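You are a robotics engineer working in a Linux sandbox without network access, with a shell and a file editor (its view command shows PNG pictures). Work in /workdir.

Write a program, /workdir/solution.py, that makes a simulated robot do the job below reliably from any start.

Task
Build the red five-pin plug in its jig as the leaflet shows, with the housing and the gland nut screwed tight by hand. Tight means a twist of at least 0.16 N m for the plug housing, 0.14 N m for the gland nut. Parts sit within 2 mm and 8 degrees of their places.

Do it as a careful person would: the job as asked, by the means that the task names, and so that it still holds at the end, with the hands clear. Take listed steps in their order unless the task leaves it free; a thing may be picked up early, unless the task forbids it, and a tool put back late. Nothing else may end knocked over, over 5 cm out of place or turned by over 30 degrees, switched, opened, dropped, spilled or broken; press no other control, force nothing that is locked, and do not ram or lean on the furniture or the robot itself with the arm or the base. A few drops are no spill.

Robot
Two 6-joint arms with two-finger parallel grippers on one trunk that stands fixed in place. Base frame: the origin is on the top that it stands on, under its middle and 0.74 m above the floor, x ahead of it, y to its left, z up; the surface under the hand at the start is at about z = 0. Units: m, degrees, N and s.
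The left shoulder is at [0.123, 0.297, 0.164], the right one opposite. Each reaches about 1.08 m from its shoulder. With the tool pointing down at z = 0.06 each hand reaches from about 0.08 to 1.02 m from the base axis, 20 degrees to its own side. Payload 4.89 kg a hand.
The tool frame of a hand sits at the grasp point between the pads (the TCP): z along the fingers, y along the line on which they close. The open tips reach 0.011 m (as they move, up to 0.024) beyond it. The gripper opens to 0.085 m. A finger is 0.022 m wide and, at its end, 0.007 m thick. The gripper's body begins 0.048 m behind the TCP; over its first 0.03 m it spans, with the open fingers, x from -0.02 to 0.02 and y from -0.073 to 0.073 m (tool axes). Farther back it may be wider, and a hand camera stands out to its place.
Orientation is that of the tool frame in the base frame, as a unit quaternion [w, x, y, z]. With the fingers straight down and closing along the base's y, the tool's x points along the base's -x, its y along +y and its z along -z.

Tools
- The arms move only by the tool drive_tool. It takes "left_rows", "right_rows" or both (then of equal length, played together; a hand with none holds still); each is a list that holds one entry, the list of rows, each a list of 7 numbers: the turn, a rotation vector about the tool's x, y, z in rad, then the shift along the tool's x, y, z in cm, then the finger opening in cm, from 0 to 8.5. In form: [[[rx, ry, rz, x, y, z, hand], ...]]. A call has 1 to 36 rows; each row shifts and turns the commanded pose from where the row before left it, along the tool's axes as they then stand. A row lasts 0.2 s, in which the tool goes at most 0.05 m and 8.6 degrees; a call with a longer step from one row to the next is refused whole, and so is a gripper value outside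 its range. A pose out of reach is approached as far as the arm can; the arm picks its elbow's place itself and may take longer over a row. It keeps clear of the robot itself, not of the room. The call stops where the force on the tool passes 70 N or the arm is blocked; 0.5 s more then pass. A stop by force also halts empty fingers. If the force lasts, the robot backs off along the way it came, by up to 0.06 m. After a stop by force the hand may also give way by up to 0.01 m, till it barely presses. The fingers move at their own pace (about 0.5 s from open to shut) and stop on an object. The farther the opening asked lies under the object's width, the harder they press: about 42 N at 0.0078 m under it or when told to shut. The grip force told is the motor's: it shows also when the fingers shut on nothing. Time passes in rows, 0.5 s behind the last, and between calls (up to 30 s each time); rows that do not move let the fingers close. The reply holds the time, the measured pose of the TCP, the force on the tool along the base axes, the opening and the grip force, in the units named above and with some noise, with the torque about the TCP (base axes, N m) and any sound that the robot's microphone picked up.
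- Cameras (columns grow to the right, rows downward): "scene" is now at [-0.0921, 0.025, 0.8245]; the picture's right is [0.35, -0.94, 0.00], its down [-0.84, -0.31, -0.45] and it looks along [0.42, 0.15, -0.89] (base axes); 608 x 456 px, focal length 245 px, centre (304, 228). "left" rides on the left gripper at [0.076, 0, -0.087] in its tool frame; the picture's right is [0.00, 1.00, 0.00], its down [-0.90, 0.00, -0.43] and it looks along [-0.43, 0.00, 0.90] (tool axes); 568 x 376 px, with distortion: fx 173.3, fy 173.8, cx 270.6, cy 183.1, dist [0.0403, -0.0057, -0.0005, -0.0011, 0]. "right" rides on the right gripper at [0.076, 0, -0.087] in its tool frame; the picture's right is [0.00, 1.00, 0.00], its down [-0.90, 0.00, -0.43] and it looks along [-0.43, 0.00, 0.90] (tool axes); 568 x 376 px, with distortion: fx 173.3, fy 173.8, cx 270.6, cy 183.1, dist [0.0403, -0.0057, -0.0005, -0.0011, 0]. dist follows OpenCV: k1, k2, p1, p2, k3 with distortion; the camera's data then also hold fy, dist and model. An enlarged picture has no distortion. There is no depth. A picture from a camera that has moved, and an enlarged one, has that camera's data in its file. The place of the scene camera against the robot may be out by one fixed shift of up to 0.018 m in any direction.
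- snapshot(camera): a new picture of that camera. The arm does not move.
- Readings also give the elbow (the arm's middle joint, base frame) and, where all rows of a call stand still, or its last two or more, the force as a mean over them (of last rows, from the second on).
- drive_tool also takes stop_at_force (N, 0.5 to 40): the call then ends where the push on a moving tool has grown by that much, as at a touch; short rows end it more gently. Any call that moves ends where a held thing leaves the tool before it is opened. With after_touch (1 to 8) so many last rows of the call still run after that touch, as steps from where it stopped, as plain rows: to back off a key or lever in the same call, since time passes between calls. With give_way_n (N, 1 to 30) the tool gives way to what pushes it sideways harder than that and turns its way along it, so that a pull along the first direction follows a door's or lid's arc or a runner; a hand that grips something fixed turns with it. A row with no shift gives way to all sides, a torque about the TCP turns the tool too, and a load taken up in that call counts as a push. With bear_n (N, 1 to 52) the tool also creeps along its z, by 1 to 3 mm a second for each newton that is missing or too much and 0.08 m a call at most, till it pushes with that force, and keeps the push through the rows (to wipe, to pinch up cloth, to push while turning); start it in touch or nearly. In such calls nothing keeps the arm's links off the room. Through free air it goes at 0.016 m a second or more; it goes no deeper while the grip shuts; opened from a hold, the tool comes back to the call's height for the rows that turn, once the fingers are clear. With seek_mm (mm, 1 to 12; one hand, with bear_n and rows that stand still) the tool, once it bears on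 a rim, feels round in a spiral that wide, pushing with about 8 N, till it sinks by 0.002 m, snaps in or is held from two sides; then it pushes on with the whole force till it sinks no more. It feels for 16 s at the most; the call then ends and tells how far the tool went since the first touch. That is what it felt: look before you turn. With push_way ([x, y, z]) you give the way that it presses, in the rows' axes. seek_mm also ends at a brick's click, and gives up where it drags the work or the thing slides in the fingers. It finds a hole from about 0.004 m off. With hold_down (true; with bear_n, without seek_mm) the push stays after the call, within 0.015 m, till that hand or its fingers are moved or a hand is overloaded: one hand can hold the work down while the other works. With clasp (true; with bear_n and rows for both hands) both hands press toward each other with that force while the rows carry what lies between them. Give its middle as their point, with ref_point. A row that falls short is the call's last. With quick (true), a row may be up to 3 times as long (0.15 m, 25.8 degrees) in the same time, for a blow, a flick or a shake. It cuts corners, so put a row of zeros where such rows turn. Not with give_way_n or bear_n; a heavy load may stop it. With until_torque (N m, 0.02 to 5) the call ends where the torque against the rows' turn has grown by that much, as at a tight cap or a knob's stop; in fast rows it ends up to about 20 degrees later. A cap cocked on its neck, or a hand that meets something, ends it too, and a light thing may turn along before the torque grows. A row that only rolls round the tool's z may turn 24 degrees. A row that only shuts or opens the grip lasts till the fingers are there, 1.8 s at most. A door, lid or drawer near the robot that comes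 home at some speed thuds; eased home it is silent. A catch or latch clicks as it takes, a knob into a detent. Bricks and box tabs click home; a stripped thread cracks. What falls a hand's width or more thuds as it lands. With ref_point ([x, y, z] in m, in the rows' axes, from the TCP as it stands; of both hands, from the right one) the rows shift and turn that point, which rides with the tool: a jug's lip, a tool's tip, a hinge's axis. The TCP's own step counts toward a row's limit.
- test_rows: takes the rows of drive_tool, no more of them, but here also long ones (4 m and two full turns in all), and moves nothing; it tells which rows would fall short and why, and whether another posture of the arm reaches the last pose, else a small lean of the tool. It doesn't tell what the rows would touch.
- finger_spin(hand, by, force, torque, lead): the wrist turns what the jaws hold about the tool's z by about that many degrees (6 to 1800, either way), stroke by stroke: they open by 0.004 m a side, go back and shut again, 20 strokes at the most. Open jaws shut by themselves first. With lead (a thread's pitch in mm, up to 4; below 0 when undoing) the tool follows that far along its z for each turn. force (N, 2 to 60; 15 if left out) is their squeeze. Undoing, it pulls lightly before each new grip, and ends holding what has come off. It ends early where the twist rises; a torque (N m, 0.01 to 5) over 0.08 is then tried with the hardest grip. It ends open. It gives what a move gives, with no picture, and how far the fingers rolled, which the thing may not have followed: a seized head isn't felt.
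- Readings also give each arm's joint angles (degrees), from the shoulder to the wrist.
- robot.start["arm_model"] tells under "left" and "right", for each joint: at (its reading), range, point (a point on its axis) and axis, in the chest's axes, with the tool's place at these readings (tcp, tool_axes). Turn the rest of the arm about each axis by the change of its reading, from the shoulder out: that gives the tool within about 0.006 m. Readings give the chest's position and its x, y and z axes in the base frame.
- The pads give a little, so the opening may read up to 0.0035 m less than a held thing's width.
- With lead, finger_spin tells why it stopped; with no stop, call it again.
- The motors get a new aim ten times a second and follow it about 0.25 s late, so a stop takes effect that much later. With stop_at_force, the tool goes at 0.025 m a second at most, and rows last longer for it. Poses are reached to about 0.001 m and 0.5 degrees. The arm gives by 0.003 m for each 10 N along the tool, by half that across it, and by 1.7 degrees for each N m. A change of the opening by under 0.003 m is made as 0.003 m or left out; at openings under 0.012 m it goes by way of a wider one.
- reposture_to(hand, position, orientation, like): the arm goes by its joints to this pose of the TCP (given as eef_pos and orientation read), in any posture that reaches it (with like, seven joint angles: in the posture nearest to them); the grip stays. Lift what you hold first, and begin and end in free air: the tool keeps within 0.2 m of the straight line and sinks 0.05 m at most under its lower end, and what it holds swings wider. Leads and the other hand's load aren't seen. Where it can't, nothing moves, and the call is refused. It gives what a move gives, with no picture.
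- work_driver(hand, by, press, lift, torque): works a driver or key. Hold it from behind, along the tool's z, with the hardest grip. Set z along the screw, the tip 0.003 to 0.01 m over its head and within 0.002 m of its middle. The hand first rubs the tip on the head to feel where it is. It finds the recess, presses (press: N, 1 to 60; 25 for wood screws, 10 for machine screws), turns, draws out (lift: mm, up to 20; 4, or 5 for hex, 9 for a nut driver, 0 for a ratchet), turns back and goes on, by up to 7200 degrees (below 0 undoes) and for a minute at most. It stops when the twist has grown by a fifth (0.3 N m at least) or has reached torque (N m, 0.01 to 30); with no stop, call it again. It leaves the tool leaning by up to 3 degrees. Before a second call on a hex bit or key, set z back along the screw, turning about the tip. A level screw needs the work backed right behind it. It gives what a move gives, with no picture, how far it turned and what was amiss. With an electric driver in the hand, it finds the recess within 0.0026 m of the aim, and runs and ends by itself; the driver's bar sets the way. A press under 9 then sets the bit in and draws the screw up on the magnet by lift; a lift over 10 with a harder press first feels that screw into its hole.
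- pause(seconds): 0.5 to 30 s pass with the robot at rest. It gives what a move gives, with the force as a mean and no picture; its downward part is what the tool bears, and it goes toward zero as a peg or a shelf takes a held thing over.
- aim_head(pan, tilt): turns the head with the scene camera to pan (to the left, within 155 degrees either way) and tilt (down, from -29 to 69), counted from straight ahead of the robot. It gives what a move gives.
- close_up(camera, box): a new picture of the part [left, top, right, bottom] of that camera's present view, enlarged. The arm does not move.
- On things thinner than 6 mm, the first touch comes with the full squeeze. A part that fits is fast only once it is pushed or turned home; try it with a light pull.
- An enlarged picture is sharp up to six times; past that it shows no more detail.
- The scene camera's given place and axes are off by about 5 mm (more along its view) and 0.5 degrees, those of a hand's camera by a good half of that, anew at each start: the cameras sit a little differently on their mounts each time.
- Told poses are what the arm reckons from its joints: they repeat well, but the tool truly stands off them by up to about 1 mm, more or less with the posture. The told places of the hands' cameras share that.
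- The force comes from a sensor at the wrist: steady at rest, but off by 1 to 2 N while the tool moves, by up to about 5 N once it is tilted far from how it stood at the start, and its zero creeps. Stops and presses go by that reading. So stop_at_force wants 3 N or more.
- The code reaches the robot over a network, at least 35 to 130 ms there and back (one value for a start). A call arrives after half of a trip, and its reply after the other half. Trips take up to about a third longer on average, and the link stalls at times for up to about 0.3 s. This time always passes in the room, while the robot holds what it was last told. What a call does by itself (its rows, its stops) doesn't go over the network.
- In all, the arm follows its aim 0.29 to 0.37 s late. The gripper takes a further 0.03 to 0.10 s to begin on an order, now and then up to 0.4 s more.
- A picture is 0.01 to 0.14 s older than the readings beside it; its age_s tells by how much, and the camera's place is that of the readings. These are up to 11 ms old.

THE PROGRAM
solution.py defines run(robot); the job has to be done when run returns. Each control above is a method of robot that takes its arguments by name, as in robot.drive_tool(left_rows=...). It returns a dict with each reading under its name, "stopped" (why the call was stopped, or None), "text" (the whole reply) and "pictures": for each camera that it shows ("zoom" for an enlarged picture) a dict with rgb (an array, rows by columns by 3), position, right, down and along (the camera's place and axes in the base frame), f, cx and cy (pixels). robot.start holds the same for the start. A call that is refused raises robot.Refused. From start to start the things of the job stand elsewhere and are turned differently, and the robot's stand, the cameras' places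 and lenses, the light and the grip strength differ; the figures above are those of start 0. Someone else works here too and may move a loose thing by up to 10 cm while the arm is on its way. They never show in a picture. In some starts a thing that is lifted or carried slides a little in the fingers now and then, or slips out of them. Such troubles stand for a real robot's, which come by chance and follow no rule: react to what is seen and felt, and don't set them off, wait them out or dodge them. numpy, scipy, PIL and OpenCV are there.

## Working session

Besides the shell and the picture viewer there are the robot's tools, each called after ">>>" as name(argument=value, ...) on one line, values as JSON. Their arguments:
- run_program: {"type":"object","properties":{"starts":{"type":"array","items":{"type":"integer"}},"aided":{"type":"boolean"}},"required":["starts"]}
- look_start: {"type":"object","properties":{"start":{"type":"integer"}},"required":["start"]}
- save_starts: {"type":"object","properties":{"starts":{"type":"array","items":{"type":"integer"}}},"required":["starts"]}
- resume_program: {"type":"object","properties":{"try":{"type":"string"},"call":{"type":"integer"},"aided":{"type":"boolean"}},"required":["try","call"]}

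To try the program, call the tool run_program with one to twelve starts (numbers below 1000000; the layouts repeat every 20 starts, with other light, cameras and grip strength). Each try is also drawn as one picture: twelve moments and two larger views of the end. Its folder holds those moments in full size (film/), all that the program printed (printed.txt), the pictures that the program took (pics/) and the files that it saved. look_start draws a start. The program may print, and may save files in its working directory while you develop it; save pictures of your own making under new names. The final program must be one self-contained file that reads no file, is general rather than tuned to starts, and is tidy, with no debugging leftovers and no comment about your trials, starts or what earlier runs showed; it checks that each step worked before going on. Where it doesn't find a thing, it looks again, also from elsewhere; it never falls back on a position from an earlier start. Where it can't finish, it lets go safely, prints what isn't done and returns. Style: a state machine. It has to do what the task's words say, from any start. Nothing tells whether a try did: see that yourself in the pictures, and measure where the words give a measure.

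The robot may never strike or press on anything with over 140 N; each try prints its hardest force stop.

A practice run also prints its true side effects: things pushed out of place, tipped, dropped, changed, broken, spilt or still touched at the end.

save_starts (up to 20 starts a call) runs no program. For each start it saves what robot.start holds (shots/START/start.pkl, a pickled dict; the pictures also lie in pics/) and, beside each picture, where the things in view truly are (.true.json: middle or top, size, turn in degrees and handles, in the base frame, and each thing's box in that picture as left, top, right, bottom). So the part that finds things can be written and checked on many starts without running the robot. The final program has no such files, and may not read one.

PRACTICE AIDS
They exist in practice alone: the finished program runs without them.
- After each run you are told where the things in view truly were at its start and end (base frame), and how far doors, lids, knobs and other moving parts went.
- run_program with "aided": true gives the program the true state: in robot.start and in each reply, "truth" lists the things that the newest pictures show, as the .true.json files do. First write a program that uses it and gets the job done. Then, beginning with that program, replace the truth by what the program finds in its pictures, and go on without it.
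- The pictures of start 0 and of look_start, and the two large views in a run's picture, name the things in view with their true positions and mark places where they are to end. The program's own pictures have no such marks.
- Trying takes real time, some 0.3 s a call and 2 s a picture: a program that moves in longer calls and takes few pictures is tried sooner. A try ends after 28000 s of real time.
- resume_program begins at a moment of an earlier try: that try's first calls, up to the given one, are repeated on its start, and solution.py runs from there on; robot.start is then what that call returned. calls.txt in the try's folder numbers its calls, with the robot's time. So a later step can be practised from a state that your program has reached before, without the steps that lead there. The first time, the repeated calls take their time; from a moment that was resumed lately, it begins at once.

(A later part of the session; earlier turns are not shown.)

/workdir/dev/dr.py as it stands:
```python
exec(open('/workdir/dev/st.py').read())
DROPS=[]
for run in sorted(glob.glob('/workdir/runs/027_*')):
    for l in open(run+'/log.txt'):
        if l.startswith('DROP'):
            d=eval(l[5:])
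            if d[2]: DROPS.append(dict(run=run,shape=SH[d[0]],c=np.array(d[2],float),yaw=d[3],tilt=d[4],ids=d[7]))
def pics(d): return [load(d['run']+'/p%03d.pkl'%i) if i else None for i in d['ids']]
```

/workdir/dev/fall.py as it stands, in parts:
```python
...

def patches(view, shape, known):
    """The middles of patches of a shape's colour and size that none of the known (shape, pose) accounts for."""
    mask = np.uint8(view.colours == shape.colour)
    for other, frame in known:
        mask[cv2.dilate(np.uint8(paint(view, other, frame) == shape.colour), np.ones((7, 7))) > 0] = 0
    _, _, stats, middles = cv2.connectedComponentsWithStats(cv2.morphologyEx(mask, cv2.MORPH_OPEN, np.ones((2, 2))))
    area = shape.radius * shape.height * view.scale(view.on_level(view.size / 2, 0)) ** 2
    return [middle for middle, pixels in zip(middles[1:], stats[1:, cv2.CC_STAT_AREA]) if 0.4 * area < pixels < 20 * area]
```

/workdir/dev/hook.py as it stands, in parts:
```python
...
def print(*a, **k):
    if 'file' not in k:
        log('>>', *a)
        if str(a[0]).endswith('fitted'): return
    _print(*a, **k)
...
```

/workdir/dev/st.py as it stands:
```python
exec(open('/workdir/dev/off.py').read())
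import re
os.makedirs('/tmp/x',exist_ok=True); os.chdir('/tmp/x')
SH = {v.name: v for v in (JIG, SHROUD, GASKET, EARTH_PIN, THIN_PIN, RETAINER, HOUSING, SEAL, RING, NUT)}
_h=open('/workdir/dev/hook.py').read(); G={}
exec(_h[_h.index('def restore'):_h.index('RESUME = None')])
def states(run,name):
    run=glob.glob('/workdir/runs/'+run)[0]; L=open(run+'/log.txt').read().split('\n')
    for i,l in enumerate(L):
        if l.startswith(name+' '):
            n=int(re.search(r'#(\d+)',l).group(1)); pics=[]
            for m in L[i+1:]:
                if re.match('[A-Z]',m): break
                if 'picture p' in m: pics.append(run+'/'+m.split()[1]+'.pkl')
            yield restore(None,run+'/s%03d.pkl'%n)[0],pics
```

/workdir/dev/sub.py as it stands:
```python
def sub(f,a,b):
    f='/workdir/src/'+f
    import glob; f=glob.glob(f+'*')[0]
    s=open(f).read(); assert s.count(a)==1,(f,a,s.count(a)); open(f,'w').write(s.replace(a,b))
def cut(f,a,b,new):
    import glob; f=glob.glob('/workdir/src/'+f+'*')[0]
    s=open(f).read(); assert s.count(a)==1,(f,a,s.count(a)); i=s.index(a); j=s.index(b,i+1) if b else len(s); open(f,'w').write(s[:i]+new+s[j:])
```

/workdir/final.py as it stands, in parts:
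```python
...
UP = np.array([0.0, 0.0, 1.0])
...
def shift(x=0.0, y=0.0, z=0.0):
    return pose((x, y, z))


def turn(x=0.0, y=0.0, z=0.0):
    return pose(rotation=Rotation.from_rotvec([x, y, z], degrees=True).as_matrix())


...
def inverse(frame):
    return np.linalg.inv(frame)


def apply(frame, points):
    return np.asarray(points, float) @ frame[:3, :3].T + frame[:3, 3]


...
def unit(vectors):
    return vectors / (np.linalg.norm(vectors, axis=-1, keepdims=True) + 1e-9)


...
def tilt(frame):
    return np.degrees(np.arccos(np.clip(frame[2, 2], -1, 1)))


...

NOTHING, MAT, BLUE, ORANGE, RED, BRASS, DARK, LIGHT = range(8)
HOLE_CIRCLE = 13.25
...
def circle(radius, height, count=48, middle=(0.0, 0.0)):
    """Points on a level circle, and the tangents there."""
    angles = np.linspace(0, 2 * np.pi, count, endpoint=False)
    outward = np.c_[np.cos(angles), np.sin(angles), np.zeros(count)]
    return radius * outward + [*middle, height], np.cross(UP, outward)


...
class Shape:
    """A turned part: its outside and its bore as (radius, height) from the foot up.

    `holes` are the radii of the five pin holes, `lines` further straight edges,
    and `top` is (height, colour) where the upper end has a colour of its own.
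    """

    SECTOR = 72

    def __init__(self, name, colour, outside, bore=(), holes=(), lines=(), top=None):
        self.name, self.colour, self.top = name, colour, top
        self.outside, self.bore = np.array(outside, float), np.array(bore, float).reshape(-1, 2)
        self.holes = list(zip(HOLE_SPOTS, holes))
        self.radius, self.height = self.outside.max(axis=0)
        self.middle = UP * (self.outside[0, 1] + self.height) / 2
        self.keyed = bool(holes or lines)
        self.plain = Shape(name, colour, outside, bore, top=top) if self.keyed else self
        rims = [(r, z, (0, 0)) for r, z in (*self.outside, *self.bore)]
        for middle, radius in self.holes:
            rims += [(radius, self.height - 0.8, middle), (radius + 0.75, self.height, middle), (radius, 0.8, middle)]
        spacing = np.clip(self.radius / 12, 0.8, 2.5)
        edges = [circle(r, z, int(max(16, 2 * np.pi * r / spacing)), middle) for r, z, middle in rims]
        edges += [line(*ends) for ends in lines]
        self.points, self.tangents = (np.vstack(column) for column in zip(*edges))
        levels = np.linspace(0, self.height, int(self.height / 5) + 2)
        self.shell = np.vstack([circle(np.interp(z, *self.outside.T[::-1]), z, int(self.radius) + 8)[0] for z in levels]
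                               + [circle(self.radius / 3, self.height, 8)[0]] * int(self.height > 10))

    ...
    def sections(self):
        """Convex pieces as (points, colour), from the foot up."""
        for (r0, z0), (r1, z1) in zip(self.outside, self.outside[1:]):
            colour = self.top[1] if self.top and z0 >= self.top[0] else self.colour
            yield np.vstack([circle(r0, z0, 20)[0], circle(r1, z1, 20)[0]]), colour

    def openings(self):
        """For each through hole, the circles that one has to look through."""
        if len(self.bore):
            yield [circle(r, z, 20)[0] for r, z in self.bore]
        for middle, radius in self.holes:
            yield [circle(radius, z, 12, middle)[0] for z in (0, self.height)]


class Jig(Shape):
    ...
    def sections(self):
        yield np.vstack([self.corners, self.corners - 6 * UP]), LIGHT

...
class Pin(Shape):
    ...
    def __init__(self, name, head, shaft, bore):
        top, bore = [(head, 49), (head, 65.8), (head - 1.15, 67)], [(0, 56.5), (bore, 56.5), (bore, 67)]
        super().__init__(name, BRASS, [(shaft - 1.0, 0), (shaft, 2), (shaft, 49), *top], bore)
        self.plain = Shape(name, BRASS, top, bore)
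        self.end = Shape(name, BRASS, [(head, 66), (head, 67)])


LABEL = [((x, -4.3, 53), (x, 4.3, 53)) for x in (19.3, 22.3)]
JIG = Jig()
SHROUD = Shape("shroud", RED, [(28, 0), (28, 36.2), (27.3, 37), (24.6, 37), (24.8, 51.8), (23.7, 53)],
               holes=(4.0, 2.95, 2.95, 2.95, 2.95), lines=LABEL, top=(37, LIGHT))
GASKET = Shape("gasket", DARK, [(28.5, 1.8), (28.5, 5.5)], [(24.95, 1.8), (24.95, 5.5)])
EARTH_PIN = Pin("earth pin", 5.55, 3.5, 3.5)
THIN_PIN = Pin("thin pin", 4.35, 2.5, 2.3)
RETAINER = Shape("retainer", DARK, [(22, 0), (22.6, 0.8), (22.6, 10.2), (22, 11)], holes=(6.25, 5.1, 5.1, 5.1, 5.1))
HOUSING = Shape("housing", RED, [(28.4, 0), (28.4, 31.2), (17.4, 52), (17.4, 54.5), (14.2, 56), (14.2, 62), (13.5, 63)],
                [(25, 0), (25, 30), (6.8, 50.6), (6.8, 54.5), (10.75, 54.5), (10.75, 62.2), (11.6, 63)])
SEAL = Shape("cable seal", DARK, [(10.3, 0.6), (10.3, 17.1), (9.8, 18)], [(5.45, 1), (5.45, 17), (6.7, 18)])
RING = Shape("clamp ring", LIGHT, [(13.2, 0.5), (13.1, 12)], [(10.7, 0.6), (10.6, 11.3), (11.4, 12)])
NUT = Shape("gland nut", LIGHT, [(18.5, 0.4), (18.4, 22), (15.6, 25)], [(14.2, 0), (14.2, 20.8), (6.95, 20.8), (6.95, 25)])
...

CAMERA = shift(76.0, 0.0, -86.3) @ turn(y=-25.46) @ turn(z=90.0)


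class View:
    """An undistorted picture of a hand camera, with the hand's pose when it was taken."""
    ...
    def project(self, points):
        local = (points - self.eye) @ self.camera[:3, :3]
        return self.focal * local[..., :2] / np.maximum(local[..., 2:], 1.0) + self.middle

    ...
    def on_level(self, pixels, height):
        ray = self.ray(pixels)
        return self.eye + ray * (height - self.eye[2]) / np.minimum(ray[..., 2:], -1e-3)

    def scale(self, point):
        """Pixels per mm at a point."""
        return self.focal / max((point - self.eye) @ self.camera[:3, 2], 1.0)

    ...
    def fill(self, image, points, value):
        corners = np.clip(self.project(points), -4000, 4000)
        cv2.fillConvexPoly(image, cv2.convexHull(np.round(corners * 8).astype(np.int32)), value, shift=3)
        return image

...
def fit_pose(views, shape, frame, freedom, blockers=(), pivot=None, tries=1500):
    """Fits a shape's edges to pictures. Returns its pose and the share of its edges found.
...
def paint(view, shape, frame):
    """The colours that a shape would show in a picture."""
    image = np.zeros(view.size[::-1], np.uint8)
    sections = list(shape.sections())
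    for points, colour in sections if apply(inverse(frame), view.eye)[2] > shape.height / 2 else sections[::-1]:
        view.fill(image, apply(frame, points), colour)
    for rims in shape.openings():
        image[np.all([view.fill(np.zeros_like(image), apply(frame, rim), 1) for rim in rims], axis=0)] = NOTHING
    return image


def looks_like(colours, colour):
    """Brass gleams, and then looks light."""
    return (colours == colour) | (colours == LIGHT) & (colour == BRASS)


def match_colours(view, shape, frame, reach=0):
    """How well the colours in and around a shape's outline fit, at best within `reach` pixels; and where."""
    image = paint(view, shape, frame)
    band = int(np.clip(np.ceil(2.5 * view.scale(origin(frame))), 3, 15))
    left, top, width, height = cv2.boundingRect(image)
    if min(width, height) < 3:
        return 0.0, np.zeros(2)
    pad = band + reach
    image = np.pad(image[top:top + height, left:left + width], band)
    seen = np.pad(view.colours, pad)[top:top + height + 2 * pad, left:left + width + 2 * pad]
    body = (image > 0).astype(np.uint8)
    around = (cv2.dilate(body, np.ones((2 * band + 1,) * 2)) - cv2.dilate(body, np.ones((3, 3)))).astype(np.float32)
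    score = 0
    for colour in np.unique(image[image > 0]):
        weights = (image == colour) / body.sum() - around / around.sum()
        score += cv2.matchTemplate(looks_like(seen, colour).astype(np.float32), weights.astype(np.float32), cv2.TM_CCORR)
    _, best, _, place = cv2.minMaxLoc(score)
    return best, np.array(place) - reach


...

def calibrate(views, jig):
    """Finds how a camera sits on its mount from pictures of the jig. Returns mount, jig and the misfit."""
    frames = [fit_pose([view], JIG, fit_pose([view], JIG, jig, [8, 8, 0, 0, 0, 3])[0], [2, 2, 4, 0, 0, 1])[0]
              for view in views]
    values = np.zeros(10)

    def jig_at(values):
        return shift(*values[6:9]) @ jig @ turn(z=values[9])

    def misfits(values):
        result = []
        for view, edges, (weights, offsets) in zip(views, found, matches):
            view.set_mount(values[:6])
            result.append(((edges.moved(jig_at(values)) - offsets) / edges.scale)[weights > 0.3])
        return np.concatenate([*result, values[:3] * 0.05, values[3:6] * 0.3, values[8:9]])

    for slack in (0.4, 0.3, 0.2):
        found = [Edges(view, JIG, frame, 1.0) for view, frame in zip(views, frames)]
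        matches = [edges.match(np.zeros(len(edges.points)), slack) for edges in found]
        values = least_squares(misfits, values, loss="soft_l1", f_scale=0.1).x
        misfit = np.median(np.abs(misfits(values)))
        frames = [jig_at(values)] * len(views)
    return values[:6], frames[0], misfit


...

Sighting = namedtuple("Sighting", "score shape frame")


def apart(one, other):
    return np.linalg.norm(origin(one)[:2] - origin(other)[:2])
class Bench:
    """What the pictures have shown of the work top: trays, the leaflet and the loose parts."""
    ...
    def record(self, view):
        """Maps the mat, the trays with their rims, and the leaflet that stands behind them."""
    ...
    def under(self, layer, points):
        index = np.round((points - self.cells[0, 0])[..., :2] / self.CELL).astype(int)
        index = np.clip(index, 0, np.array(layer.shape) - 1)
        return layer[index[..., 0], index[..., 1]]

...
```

View /workdir/v.png

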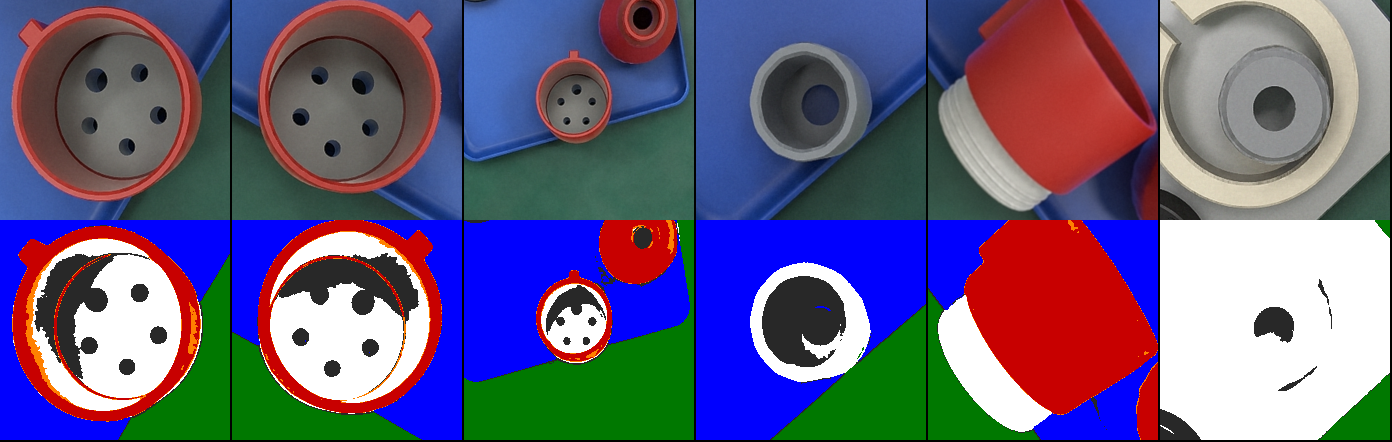

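```bash
cd /workdir && cp -r src /tmp/src_before_fall && python3 - <<'E'
exec(open('dev/sub.py').read())
sub('b_','NOTHING, MAT, BLUE, ORANGE, RED, BRASS, DARK, LIGHT = range(8)','NOTHING, MAT, BLUE, ORANGE, RED, BRASS, DARK, LIGHT, SHADE = range(9)')
sub('b_','''    and `top` is (height, colour) where the upper end has a colour of its own.
''','''    and `top` is (height, colour) where the upper end has a colour of its own.
    `side` is the tilt at which it rests when it has fallen over; a `reversible`
    one is the same either way up.
''')
sub('b_','''holes=(), lines=(), top=None):
        self.name, self.colour, self.top = name, colour, top
''','''holes=(), lines=(), top=None, side=90, reversible=False):
        self.name, self.colour, self.top, self.side, self.reversible = name, colour, top, side, reversible
''')
sub('b_','''        self.keyed = bool(holes or lines)
''','''        self.waist = self.outside[self.outside[:, 0] > self.radius - 0.3][[0, -1], 1]
        self.keyed = bool(holes or lines)
''')
sub('b_','''        for middle, radius in self.holes:
            rims += [(radius, self.height - 0.8, middle), (radius + 0.75, self.height, middle), (radius, 0.8, middle)]
''','''        under = self.bore[:, 1].max(initial=0.8)
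        for middle, radius in self.holes:
            rims += [(radius, self.height - 0.8, middle), (radius + 0.75, self.height, middle), (radius, under, middle)]
''')
sub('b_','''    def openings(self):
        """For each''','''    def attitudes(self):
        """Turns that sample all the ways in which it may have fallen."""
        return [turn(z=yaw) @ turn(y=slope) for slope in range(0, 91 if self.reversible else 181, 30)
                for yaw in np.linspace(0, 360, max(1, round(12 * np.sin(np.radians(slope)))), endpoint=False)]

    def openings(self):
        """For each''')
sub('b_','''(shaft, 49), *top], bore)
''','''(shaft, 49), *top], bore, side=88)
''')
sub('b_','''[(head, 66), (head, 67)])
''','''[(head, 66), (head, 67)])

    def attitudes(self):
        return [turn(z=yaw) @ turn(y=slope) for slope, yaw in product((70, 88, 106), range(0, 360, 8))]
''')
sub('b_','''               holes=(4.0, 2.95, 2.95, 2.95, 2.95), lines=LABEL, top=(37, LIGHT))''','''               [(25.2, 0), (25.2, 35), (0, 35)], holes=(4.0, 2.95, 2.95, 2.95, 2.95), lines=LABEL, top=(37, LIGHT), side=102)''')
sub('b_','[(24.95, 1.8), (24.95, 5.5)])','[(24.95, 1.8), (24.95, 5.5)], reversible=True)')
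sub('b_','(22, 11)], holes=(6.25, 5.1, 5.1, 5.1, 5.1))','(22, 11)], holes=(6.25, 5.1, 5.1, 5.1, 5.1),\n                 reversible=True)')
sub('b_','(10.75, 62.2), (11.6, 63)])','(10.75, 62.2), (11.6, 63)], side=115)')
sub('b_','(6.7, 18)])','(6.7, 18)], reversible=True)')
sub('b_','(11.4, 12)])','(11.4, 12)], reversible=True)')
sub('c_','''    sections = list(shape.sections())
    for points, colour in sections if apply(inverse(frame), view.eye)[2] > shape.height / 2 else sections[::-1]:
        view.fill(image, apply(frame, points), colour)
''','''    sections, eye = list(shape.sections()), apply(inverse(frame), view.eye)
    for points, colour in sections if eye[2] > shape.height / 2 else sections[::-1]:
        view.fill(image, apply(frame, points), colour)
    if eye[2] < 0 and len(shape.bore):
        view.fill(image, apply(frame, circle(*shape.bore[0], 20)[0]), SHADE)
''')
sub('c_','''    score = 0
    for colour in np.unique(image[image > 0]):
        weights = (image == colour) / body.sum() - around / around.sum()
''','''    score, telling = 0, image[(image > 0) & (image != SHADE)]
    for colour in np.unique(telling):
        weights = (image == colour) / len(telling) - around / around.sum()
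''')
sub('c_','''def calibrate(views, jig):''','''def patches(view, shape, known):
    """The middles of patches of a shape's colour and size that none of the known (shape, pose) accounts for."""
    mask = np.uint8(view.colours == shape.colour)
    for other, frame in known:
        mask[cv2.dilate(np.uint8(paint(view, other, frame) == shape.colour), np.ones((7, 7))) > 0] = 0
    _, _, stats, middles = cv2.connectedComponentsWithStats(cv2.morphologyEx(mask, cv2.MORPH_OPEN, np.ones((2, 2))))
    area = shape.radius * shape.height * view.scale(view.on_level(view.size / 2, 0)) ** 2
    return [middle for middle, pixels in zip(middles[1:], stats[1:, cv2.CC_STAT_AREA]) if 0.25 * area < pixels < 20 * area]


def meeting_point(views, pixels, near):
    """Where the rays through the pixels meet; a single ray is cut at the height of `near`."""
    normal, pull = 1e-3 * np.outer(UP, UP), 1e-3 * near * UP
    for view, pixel in zip(views, pixels):
        ray = unit(view.ray(pixel))
        across = np.eye(3) - np.outer(ray, ray)
        normal, pull = normal + across, pull + across @ view.eye
    return np.linalg.solve(normal, pull)


def match_fallen(views, shape, near, reach):
    """The ways a shape may lie with its middle within `reach` of a point, by its colours: (score, pose), best first."""
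    body, found = shape.plain if shape.keyed else shape, []
    for attitude in shape.attitudes():
        middle, rest = near, attitude @ shift(*-shape.middle)
        for within in (reach, 1.5):
            scores, offsets = zip(*(match_colours(view, body, shift(*middle) @ rest, round(within * view.scale(near)))
                                    for view in views))
            middle = meeting_point(views, [view.project(middle) + offset for view, offset in zip(views, offsets)], near)
        found.append((np.mean(scores), shift(*middle) @ rest))
    return sorted(found, key=lambda finding: -finding[0])


def fit_fallen(views, shape, near, blockers):
    """Finds from several sides how a shape lies near a point, in whatever attitude."""
    body, fits = shape.plain if shape.keyed else shape, []
    for _, frame in match_fallen(views, shape, near, 25)[:16]:
        frame, support = fit_pose(views, body, frame, [2, 2, 3, 15, 15, 15], blockers, tries=600)
        fits.append((2 * support + np.mean([match_colours(view, body, frame)[0] for view in views]), frame))
    score, frame = max(fits, key=lambda fit: fit[0])
    if shape.reversible and tilt(frame) > 90:
        frame = frame @ shift(*2 * shape.middle) @ turn(x=180)
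    return Sighting(score, shape, frame)


def calibrate(views, jig):''')
sub('e_','''Sighting = namedtuple("Sighting", "score shape frame")


''','''
''')
sub('c_','''turn(z=90.0)

''','''turn(z=90.0)
Sighting = namedtuple("Sighting", "score shape frame")

''')
E
cat > dev/t16.py <<'E'
exec(open('/workdir/dev/dr.py').read())
from multiprocessing import Pool
def one(i):
    d=DROPS[i]; V=[v for v in pics(d)[2:] if v]; t=time.time()
    s,_,f=fit_fallen(V,d['shape'],d['c']+[9,-8,10],[])
    tl=d['tilt']; e=min(abs(tilt(f)-tl),abs(180-tilt(f)-tl)) if d['shape'].reversible else abs(tilt(f)-tl)
    return i,(f,s,e,apply(f,d['shape'].middle)-d['c'],time.time()-t)
cv2.setNumThreads(1)
sel=[i for i,d in enumerate(DROPS) if d['shape'].name in sys.argv[1:] and (d['tilt']>10 or not isinstance(d['shape'],Pin))]
R=Pool(2).map(one,sel)
for i,r in sorted(R,key=lambda r:DROPS[r[0]]['shape'].name):
    d=DROPS[i]; print(i,d['shape'].name[:6],d['tilt'],'e%.0f'%r[2],r[3].round(0).astype(int),'s%.2f'%r[1],'%.0fs'%r[4],'BAD' if r[2]>8 or np.abs(r[3]).max()>5 else '')
E
OMP_NUM_THREADS=1 python3 dev/t16.py "cable seal" "thin pin" "earth pin" shroud
```

```text
8 cable  0 e88 [ -8 -12 -20] s1.21 5s BAD
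11 cable  180 e0 [-1  1  1] s2.06 5s 
23 cable  0 e67 [ 1 -2 -1] s1.39 5s BAD
33 cable  0 e4 [0 0 0] s1.87 5s 
38 cable  95 e2 [-1  0 -2] s1.84 5s 
50 cable  19 e0 [1 0 1] s1.37 6s 
53 cable  90 e3 [-1  0  0] s1.44 5s 
65 cable  0 e8 [ 1  1 -4] s1.77 5s BAD
2 earth  87 e3 [ 1  1 -2] s2.26 13s 
16 earth  87 e1 [ 0  1 -5] s2.26 13s 
26 earth  87 e1 [0 1 0] s2.07 13s 
43 earth  87 e0 [0 1 0] s2.31 14s 
58 earth  87 e5 [ 0  0 -2] s1.98 14s 
0 shroud 101 e0 [0 2 2] s1.96 15s 
14 shroud 103 e0 [1 2 3] s2.05 14s 
41 shroud 0 e1 [ 2 -1  1] s1.75 15s 
56 shroud 165 e2 [ 3  0 -1] s2.07 16s 
3 thin p 86 e1 [ 1  1 -1] s1.93 12s 
4 thin p 88 e2 [ 1  0 -3] s2.25 12s 
5 thin p 75 e0 [ 1  0 -2] s2.02 12s 
17 thin p 88 e1 [0 0 0] s2.06 12s 
18 thin p 88 e9 [ 49 -13 -26] s0.99 13s BAD
20 thin p 104 e1 [ 1  1 -3] s2.04 13s 
27 thin p 73 e0 [ 0  0 -2] s2.01 12s 
28 thin p 88 e1 [ 0  1 -2] s2.01 12s 
29 thin p 88 e3 [-1  1 -3] s2.29 13s 
30 thin p 94 e2 [ 0  0 -3] s2.14 13s 
46 thin p 83 e0 [0 1 0] s2.33 13s 
59 thin p 88 e3 [ 1  0 -4] s2.02 13s 
61 thin p 112 e25 [  2 -31 -22] s1.12 13s BAD
62 thin p 82 e2 [-1  0 -2] s1.94 13s 
```

```bash
cd /workdir && python3 - <<'E'
exec(open('dev/sub.py').read())
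sub('b_','LIGHT, SHADE = range(9)','LIGHT, GLEAM, SHADE = range(10)')
sub('b_','self.end = Shape(name, BRASS,','self.end = Shape(name, GLEAM,')
sub('c_','''    """Brass gleams, and then looks light."""
    return (colours == colour) | (colours == LIGHT) & (colour == BRASS)''','''    """Brass that gleams may look light."""
    return np.isin(colours, (BRASS, LIGHT)) if colour == GLEAM else colours == colour''')
E
cat > dev/t17.py <<'E'
exec(open('/workdir/dev/dr.py').read())
from multiprocessing import Pool
def one(i):
    d=DROPS[i]; v=pics(d)[0]; t=time.time(); sh=d['shape']; jig=v.d['jig']
    b=Bench(); b.record(v); out=[]
    P=patches(v,sh,[(JIG,jig)])
    for p in P:
        pt=v.on_level(p,12)
        if b.under(b.depth,pt)>5 or abs(pt[1]-jig[1,3])>470: continue
        s,f=match_fallen([v],sh,pt,sh.radius)[0]
        out.append((round(float(s),2),np.linalg.norm(v.project(apply(f,sh.middle))-v.project(d['c']))/v.scale(d['c'])<12))
    return i,sorted(out,reverse=True),len(P),time.time()-t
cv2.setNumThreads(1)
sel=[i for i,d in enumerate(DROPS) if (d['tilt']>10 or not isinstance(d['shape'],Pin))]
for i,o,n,t in sorted(Pool(2).map(one,sel),key=lambda r:DROPS[r[0]]['shape'].name):
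    d=DROPS[i]; print(i,d['shape'].name[:6],d['tilt'],n,'%.0fs'%t,' '.join(('[%.2f]' if ok else '%.2f')%s for s,ok in o[:6]), '' if any(ok for s,ok in o) else 'MISSED')
E
OMP_NUM_THREADS=1 python3 dev/t16.py "thin pin" | tr '\n' ';'; OMP_NUM_THREADS=1 python3 dev/t17.py
```

```text
3 thin p 86 e1 [ 1  1 -1] s1.94 11s ;4 thin p 88 e2 [ 1  0 -3] s2.25 12s ;5 thin p 75 e1 [ 0  0 -2] s2.24 12s ;17 thin p 88 e2 [ 0  0 -3] s2.04 12s ;18 thin p 88 e1 [0 0 0] s2.23 12s ;20 thin p 104 e1 [ 1  1 -3] s2.29 11s ;27 thin p 73 e0 [ 0  0 -2] s2.42 12s ;28 thin p 88 e2 [ 0  0 -1] s1.81 12s ;29 thin p 88 e3 [-1  1 -3] s2.29 12s ;30 thin p 94 e1 [ 0  0 -3] s2.15 13s ;46 thin p 83 e0 [0 1 0] s2.33 13s ;59 thin p 88 e6 [ 1  0 -6] s1.95 12s BAD;61 thin p 112 e1 [ 0  0 -2] s2.45 13s ;62 thin p 82 e2 [-1  0 -2] s1.94 12s ;8 cable  0 3 1s [0.49] 0.28 0.02 
11 cable  180 3 1s [0.76] 0.28 0.19 
23 cable  0 11 4s [0.82] 0.42 0.37 0.21 0.18 0.18 
33 cable  0 17 7s [0.68] 0.54 0.48 0.46 0.46 0.42 
38 cable  95 3 1s 0.50 0.24 0.12 MISSED
50 cable  19 5 2s 0.36 0.24 0.17 0.10 MISSED
53 cable  90 4 2s [0.77] 0.19 0.10 0.09 
65 cable  0 11 4s [0.84] 0.41 0.18 0.18 0.16 0.12 
9 clamp  0 2 1s [0.97] 
12 clamp  180 2 1s [0.96] 
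24 clamp  180 11 3s [0.97] 0.85 0.62 0.52 0.42 0.17 
34 clamp  180 3 1s [0.95] 0.47 
39 clamp  90 4 1s [0.85] 0.56 0.17 
51 clamp  0 6 1s [0.88] 0.15 
54 clamp  0 7 3s [0.93] 0.37 0.21 0.17 0.15 0.11 
66 clamp  0 4 1s [0.89] 0.55 0.46 
2 earth  87 5 14s [0.97] 0.25 0.24 0.22 0.22 
16 earth  87 3 8s [0.94] 0.26 0.26 
26 earth  87 4 10s [0.92] 0.28 0.23 0.23 
43 earth  87 5 12s [0.89] 0.25 0.24 0.24 0.23 
58 earth  87 5 13s [0.99] 0.29 0.28 0.26 0.25 
1 gasket 180 8 4s 0.46 0.40 0.35 [0.30] 0.21 0.21 
15 gasket 154 12 5s [0.76] 0.69 0.40 0.32 0.29 0.27 
42 gasket 25 11 4s [0.72] 0.46 0.46 0.45 0.44 0.32 
57 gasket 41 9 4s [0.73] 0.36 0.30 0.25 0.24 0.24 
10 gland  90 3 3s [0.82] 0.65 0.48 
13 gland  0 5 4s [0.84] 0.63 0.19 0.19 
25 gland  0 3 2s [0.89] 0.73 0.53 
35 gland  0 4 3s [0.88] 0.43 0.22 
40 gland  0 4 3s [0.85] 0.55 0.49 
52 gland  0 3 2s 0.70 0.46 MISSED
55 gland  160 3 3s [0.84] 0.53 0.25 
67 gland  90 2 1s [0.90] 0.59 
7 housin 115 1 1s [0.71] 
22 housin 115 2 2s [0.80] 0.70 
32 housin 0 1 2s [0.92] 
37 housin 115 3 3s [0.73] 0.33 
49 housin 115 2 2s [0.93] 
64 housin 115 2 2s [0.81] 0.64 
6 retain 0 6 2s [0.78] [0.76] 0.40 0.18 0.18 0.13 
21 retain 22 7 3s [0.95] 0.42 0.40 0.25 0.15 0.12 
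31 retain 0 13 6s [0.63] [0.62] 0.51 0.38 0.32 0.25 
36 retain 180 4 2s [0.78] 0.43 0.33 0.26 
48 retain 19 5 2s [0.93] 0.42 0.35 0.16 0.13 
63 retain 23 6 3s [0.80] 0.41 0.16 0.16 0.13 0.09 
0 shroud 101 1 2s 0.66 MISSED
14 shroud 103 2 3s [0.82] 0.80 
41 shroud 0 3 3s 0.88 [0.87] 
56 shroud 165 2 3s 0.75 [0.55] 
3 thin p 86 5 13s [0.92] 0.82 0.25 0.23 0.22 
4 thin p 88 5 12s 0.89 [0.87] 0.84 0.18 0.12 
5 thin p 75 4 10s 0.88 0.87 0.18 0.15 MISSED
17 thin p 88 5 12s [0.92] 0.89 0.27 0.25 0.13 
18 thin p 88 5 12s 0.91 0.80 0.32 0.12 0.12 MISSED
20 thin p 104 5 11s 0.92 0.84 [0.83] 0.43 0.12 
27 thin p 73 5 12s [0.88] 0.74 0.26 0.21 0.12 
28 thin p 88 4 9s 0.75 [0.59] 0.26 0.24 
29 thin p 88 4 7s 0.74 0.49 0.11 MISSED
30 thin p 94 3 7s 0.75 0.64 0.53 MISSED
46 thin p 83 5 12s 0.95 [0.83] 0.22 0.19 0.10 
59 thin p 88 5 12s [0.89] 0.82 0.29 0.25 0.13 
61 thin p 112 5 12s 0.93 0.91 0.90 [0.64] 0.12 
62 thin p 82 5 10s 0.94 0.93 [0.86] 0.86 0.63 
```

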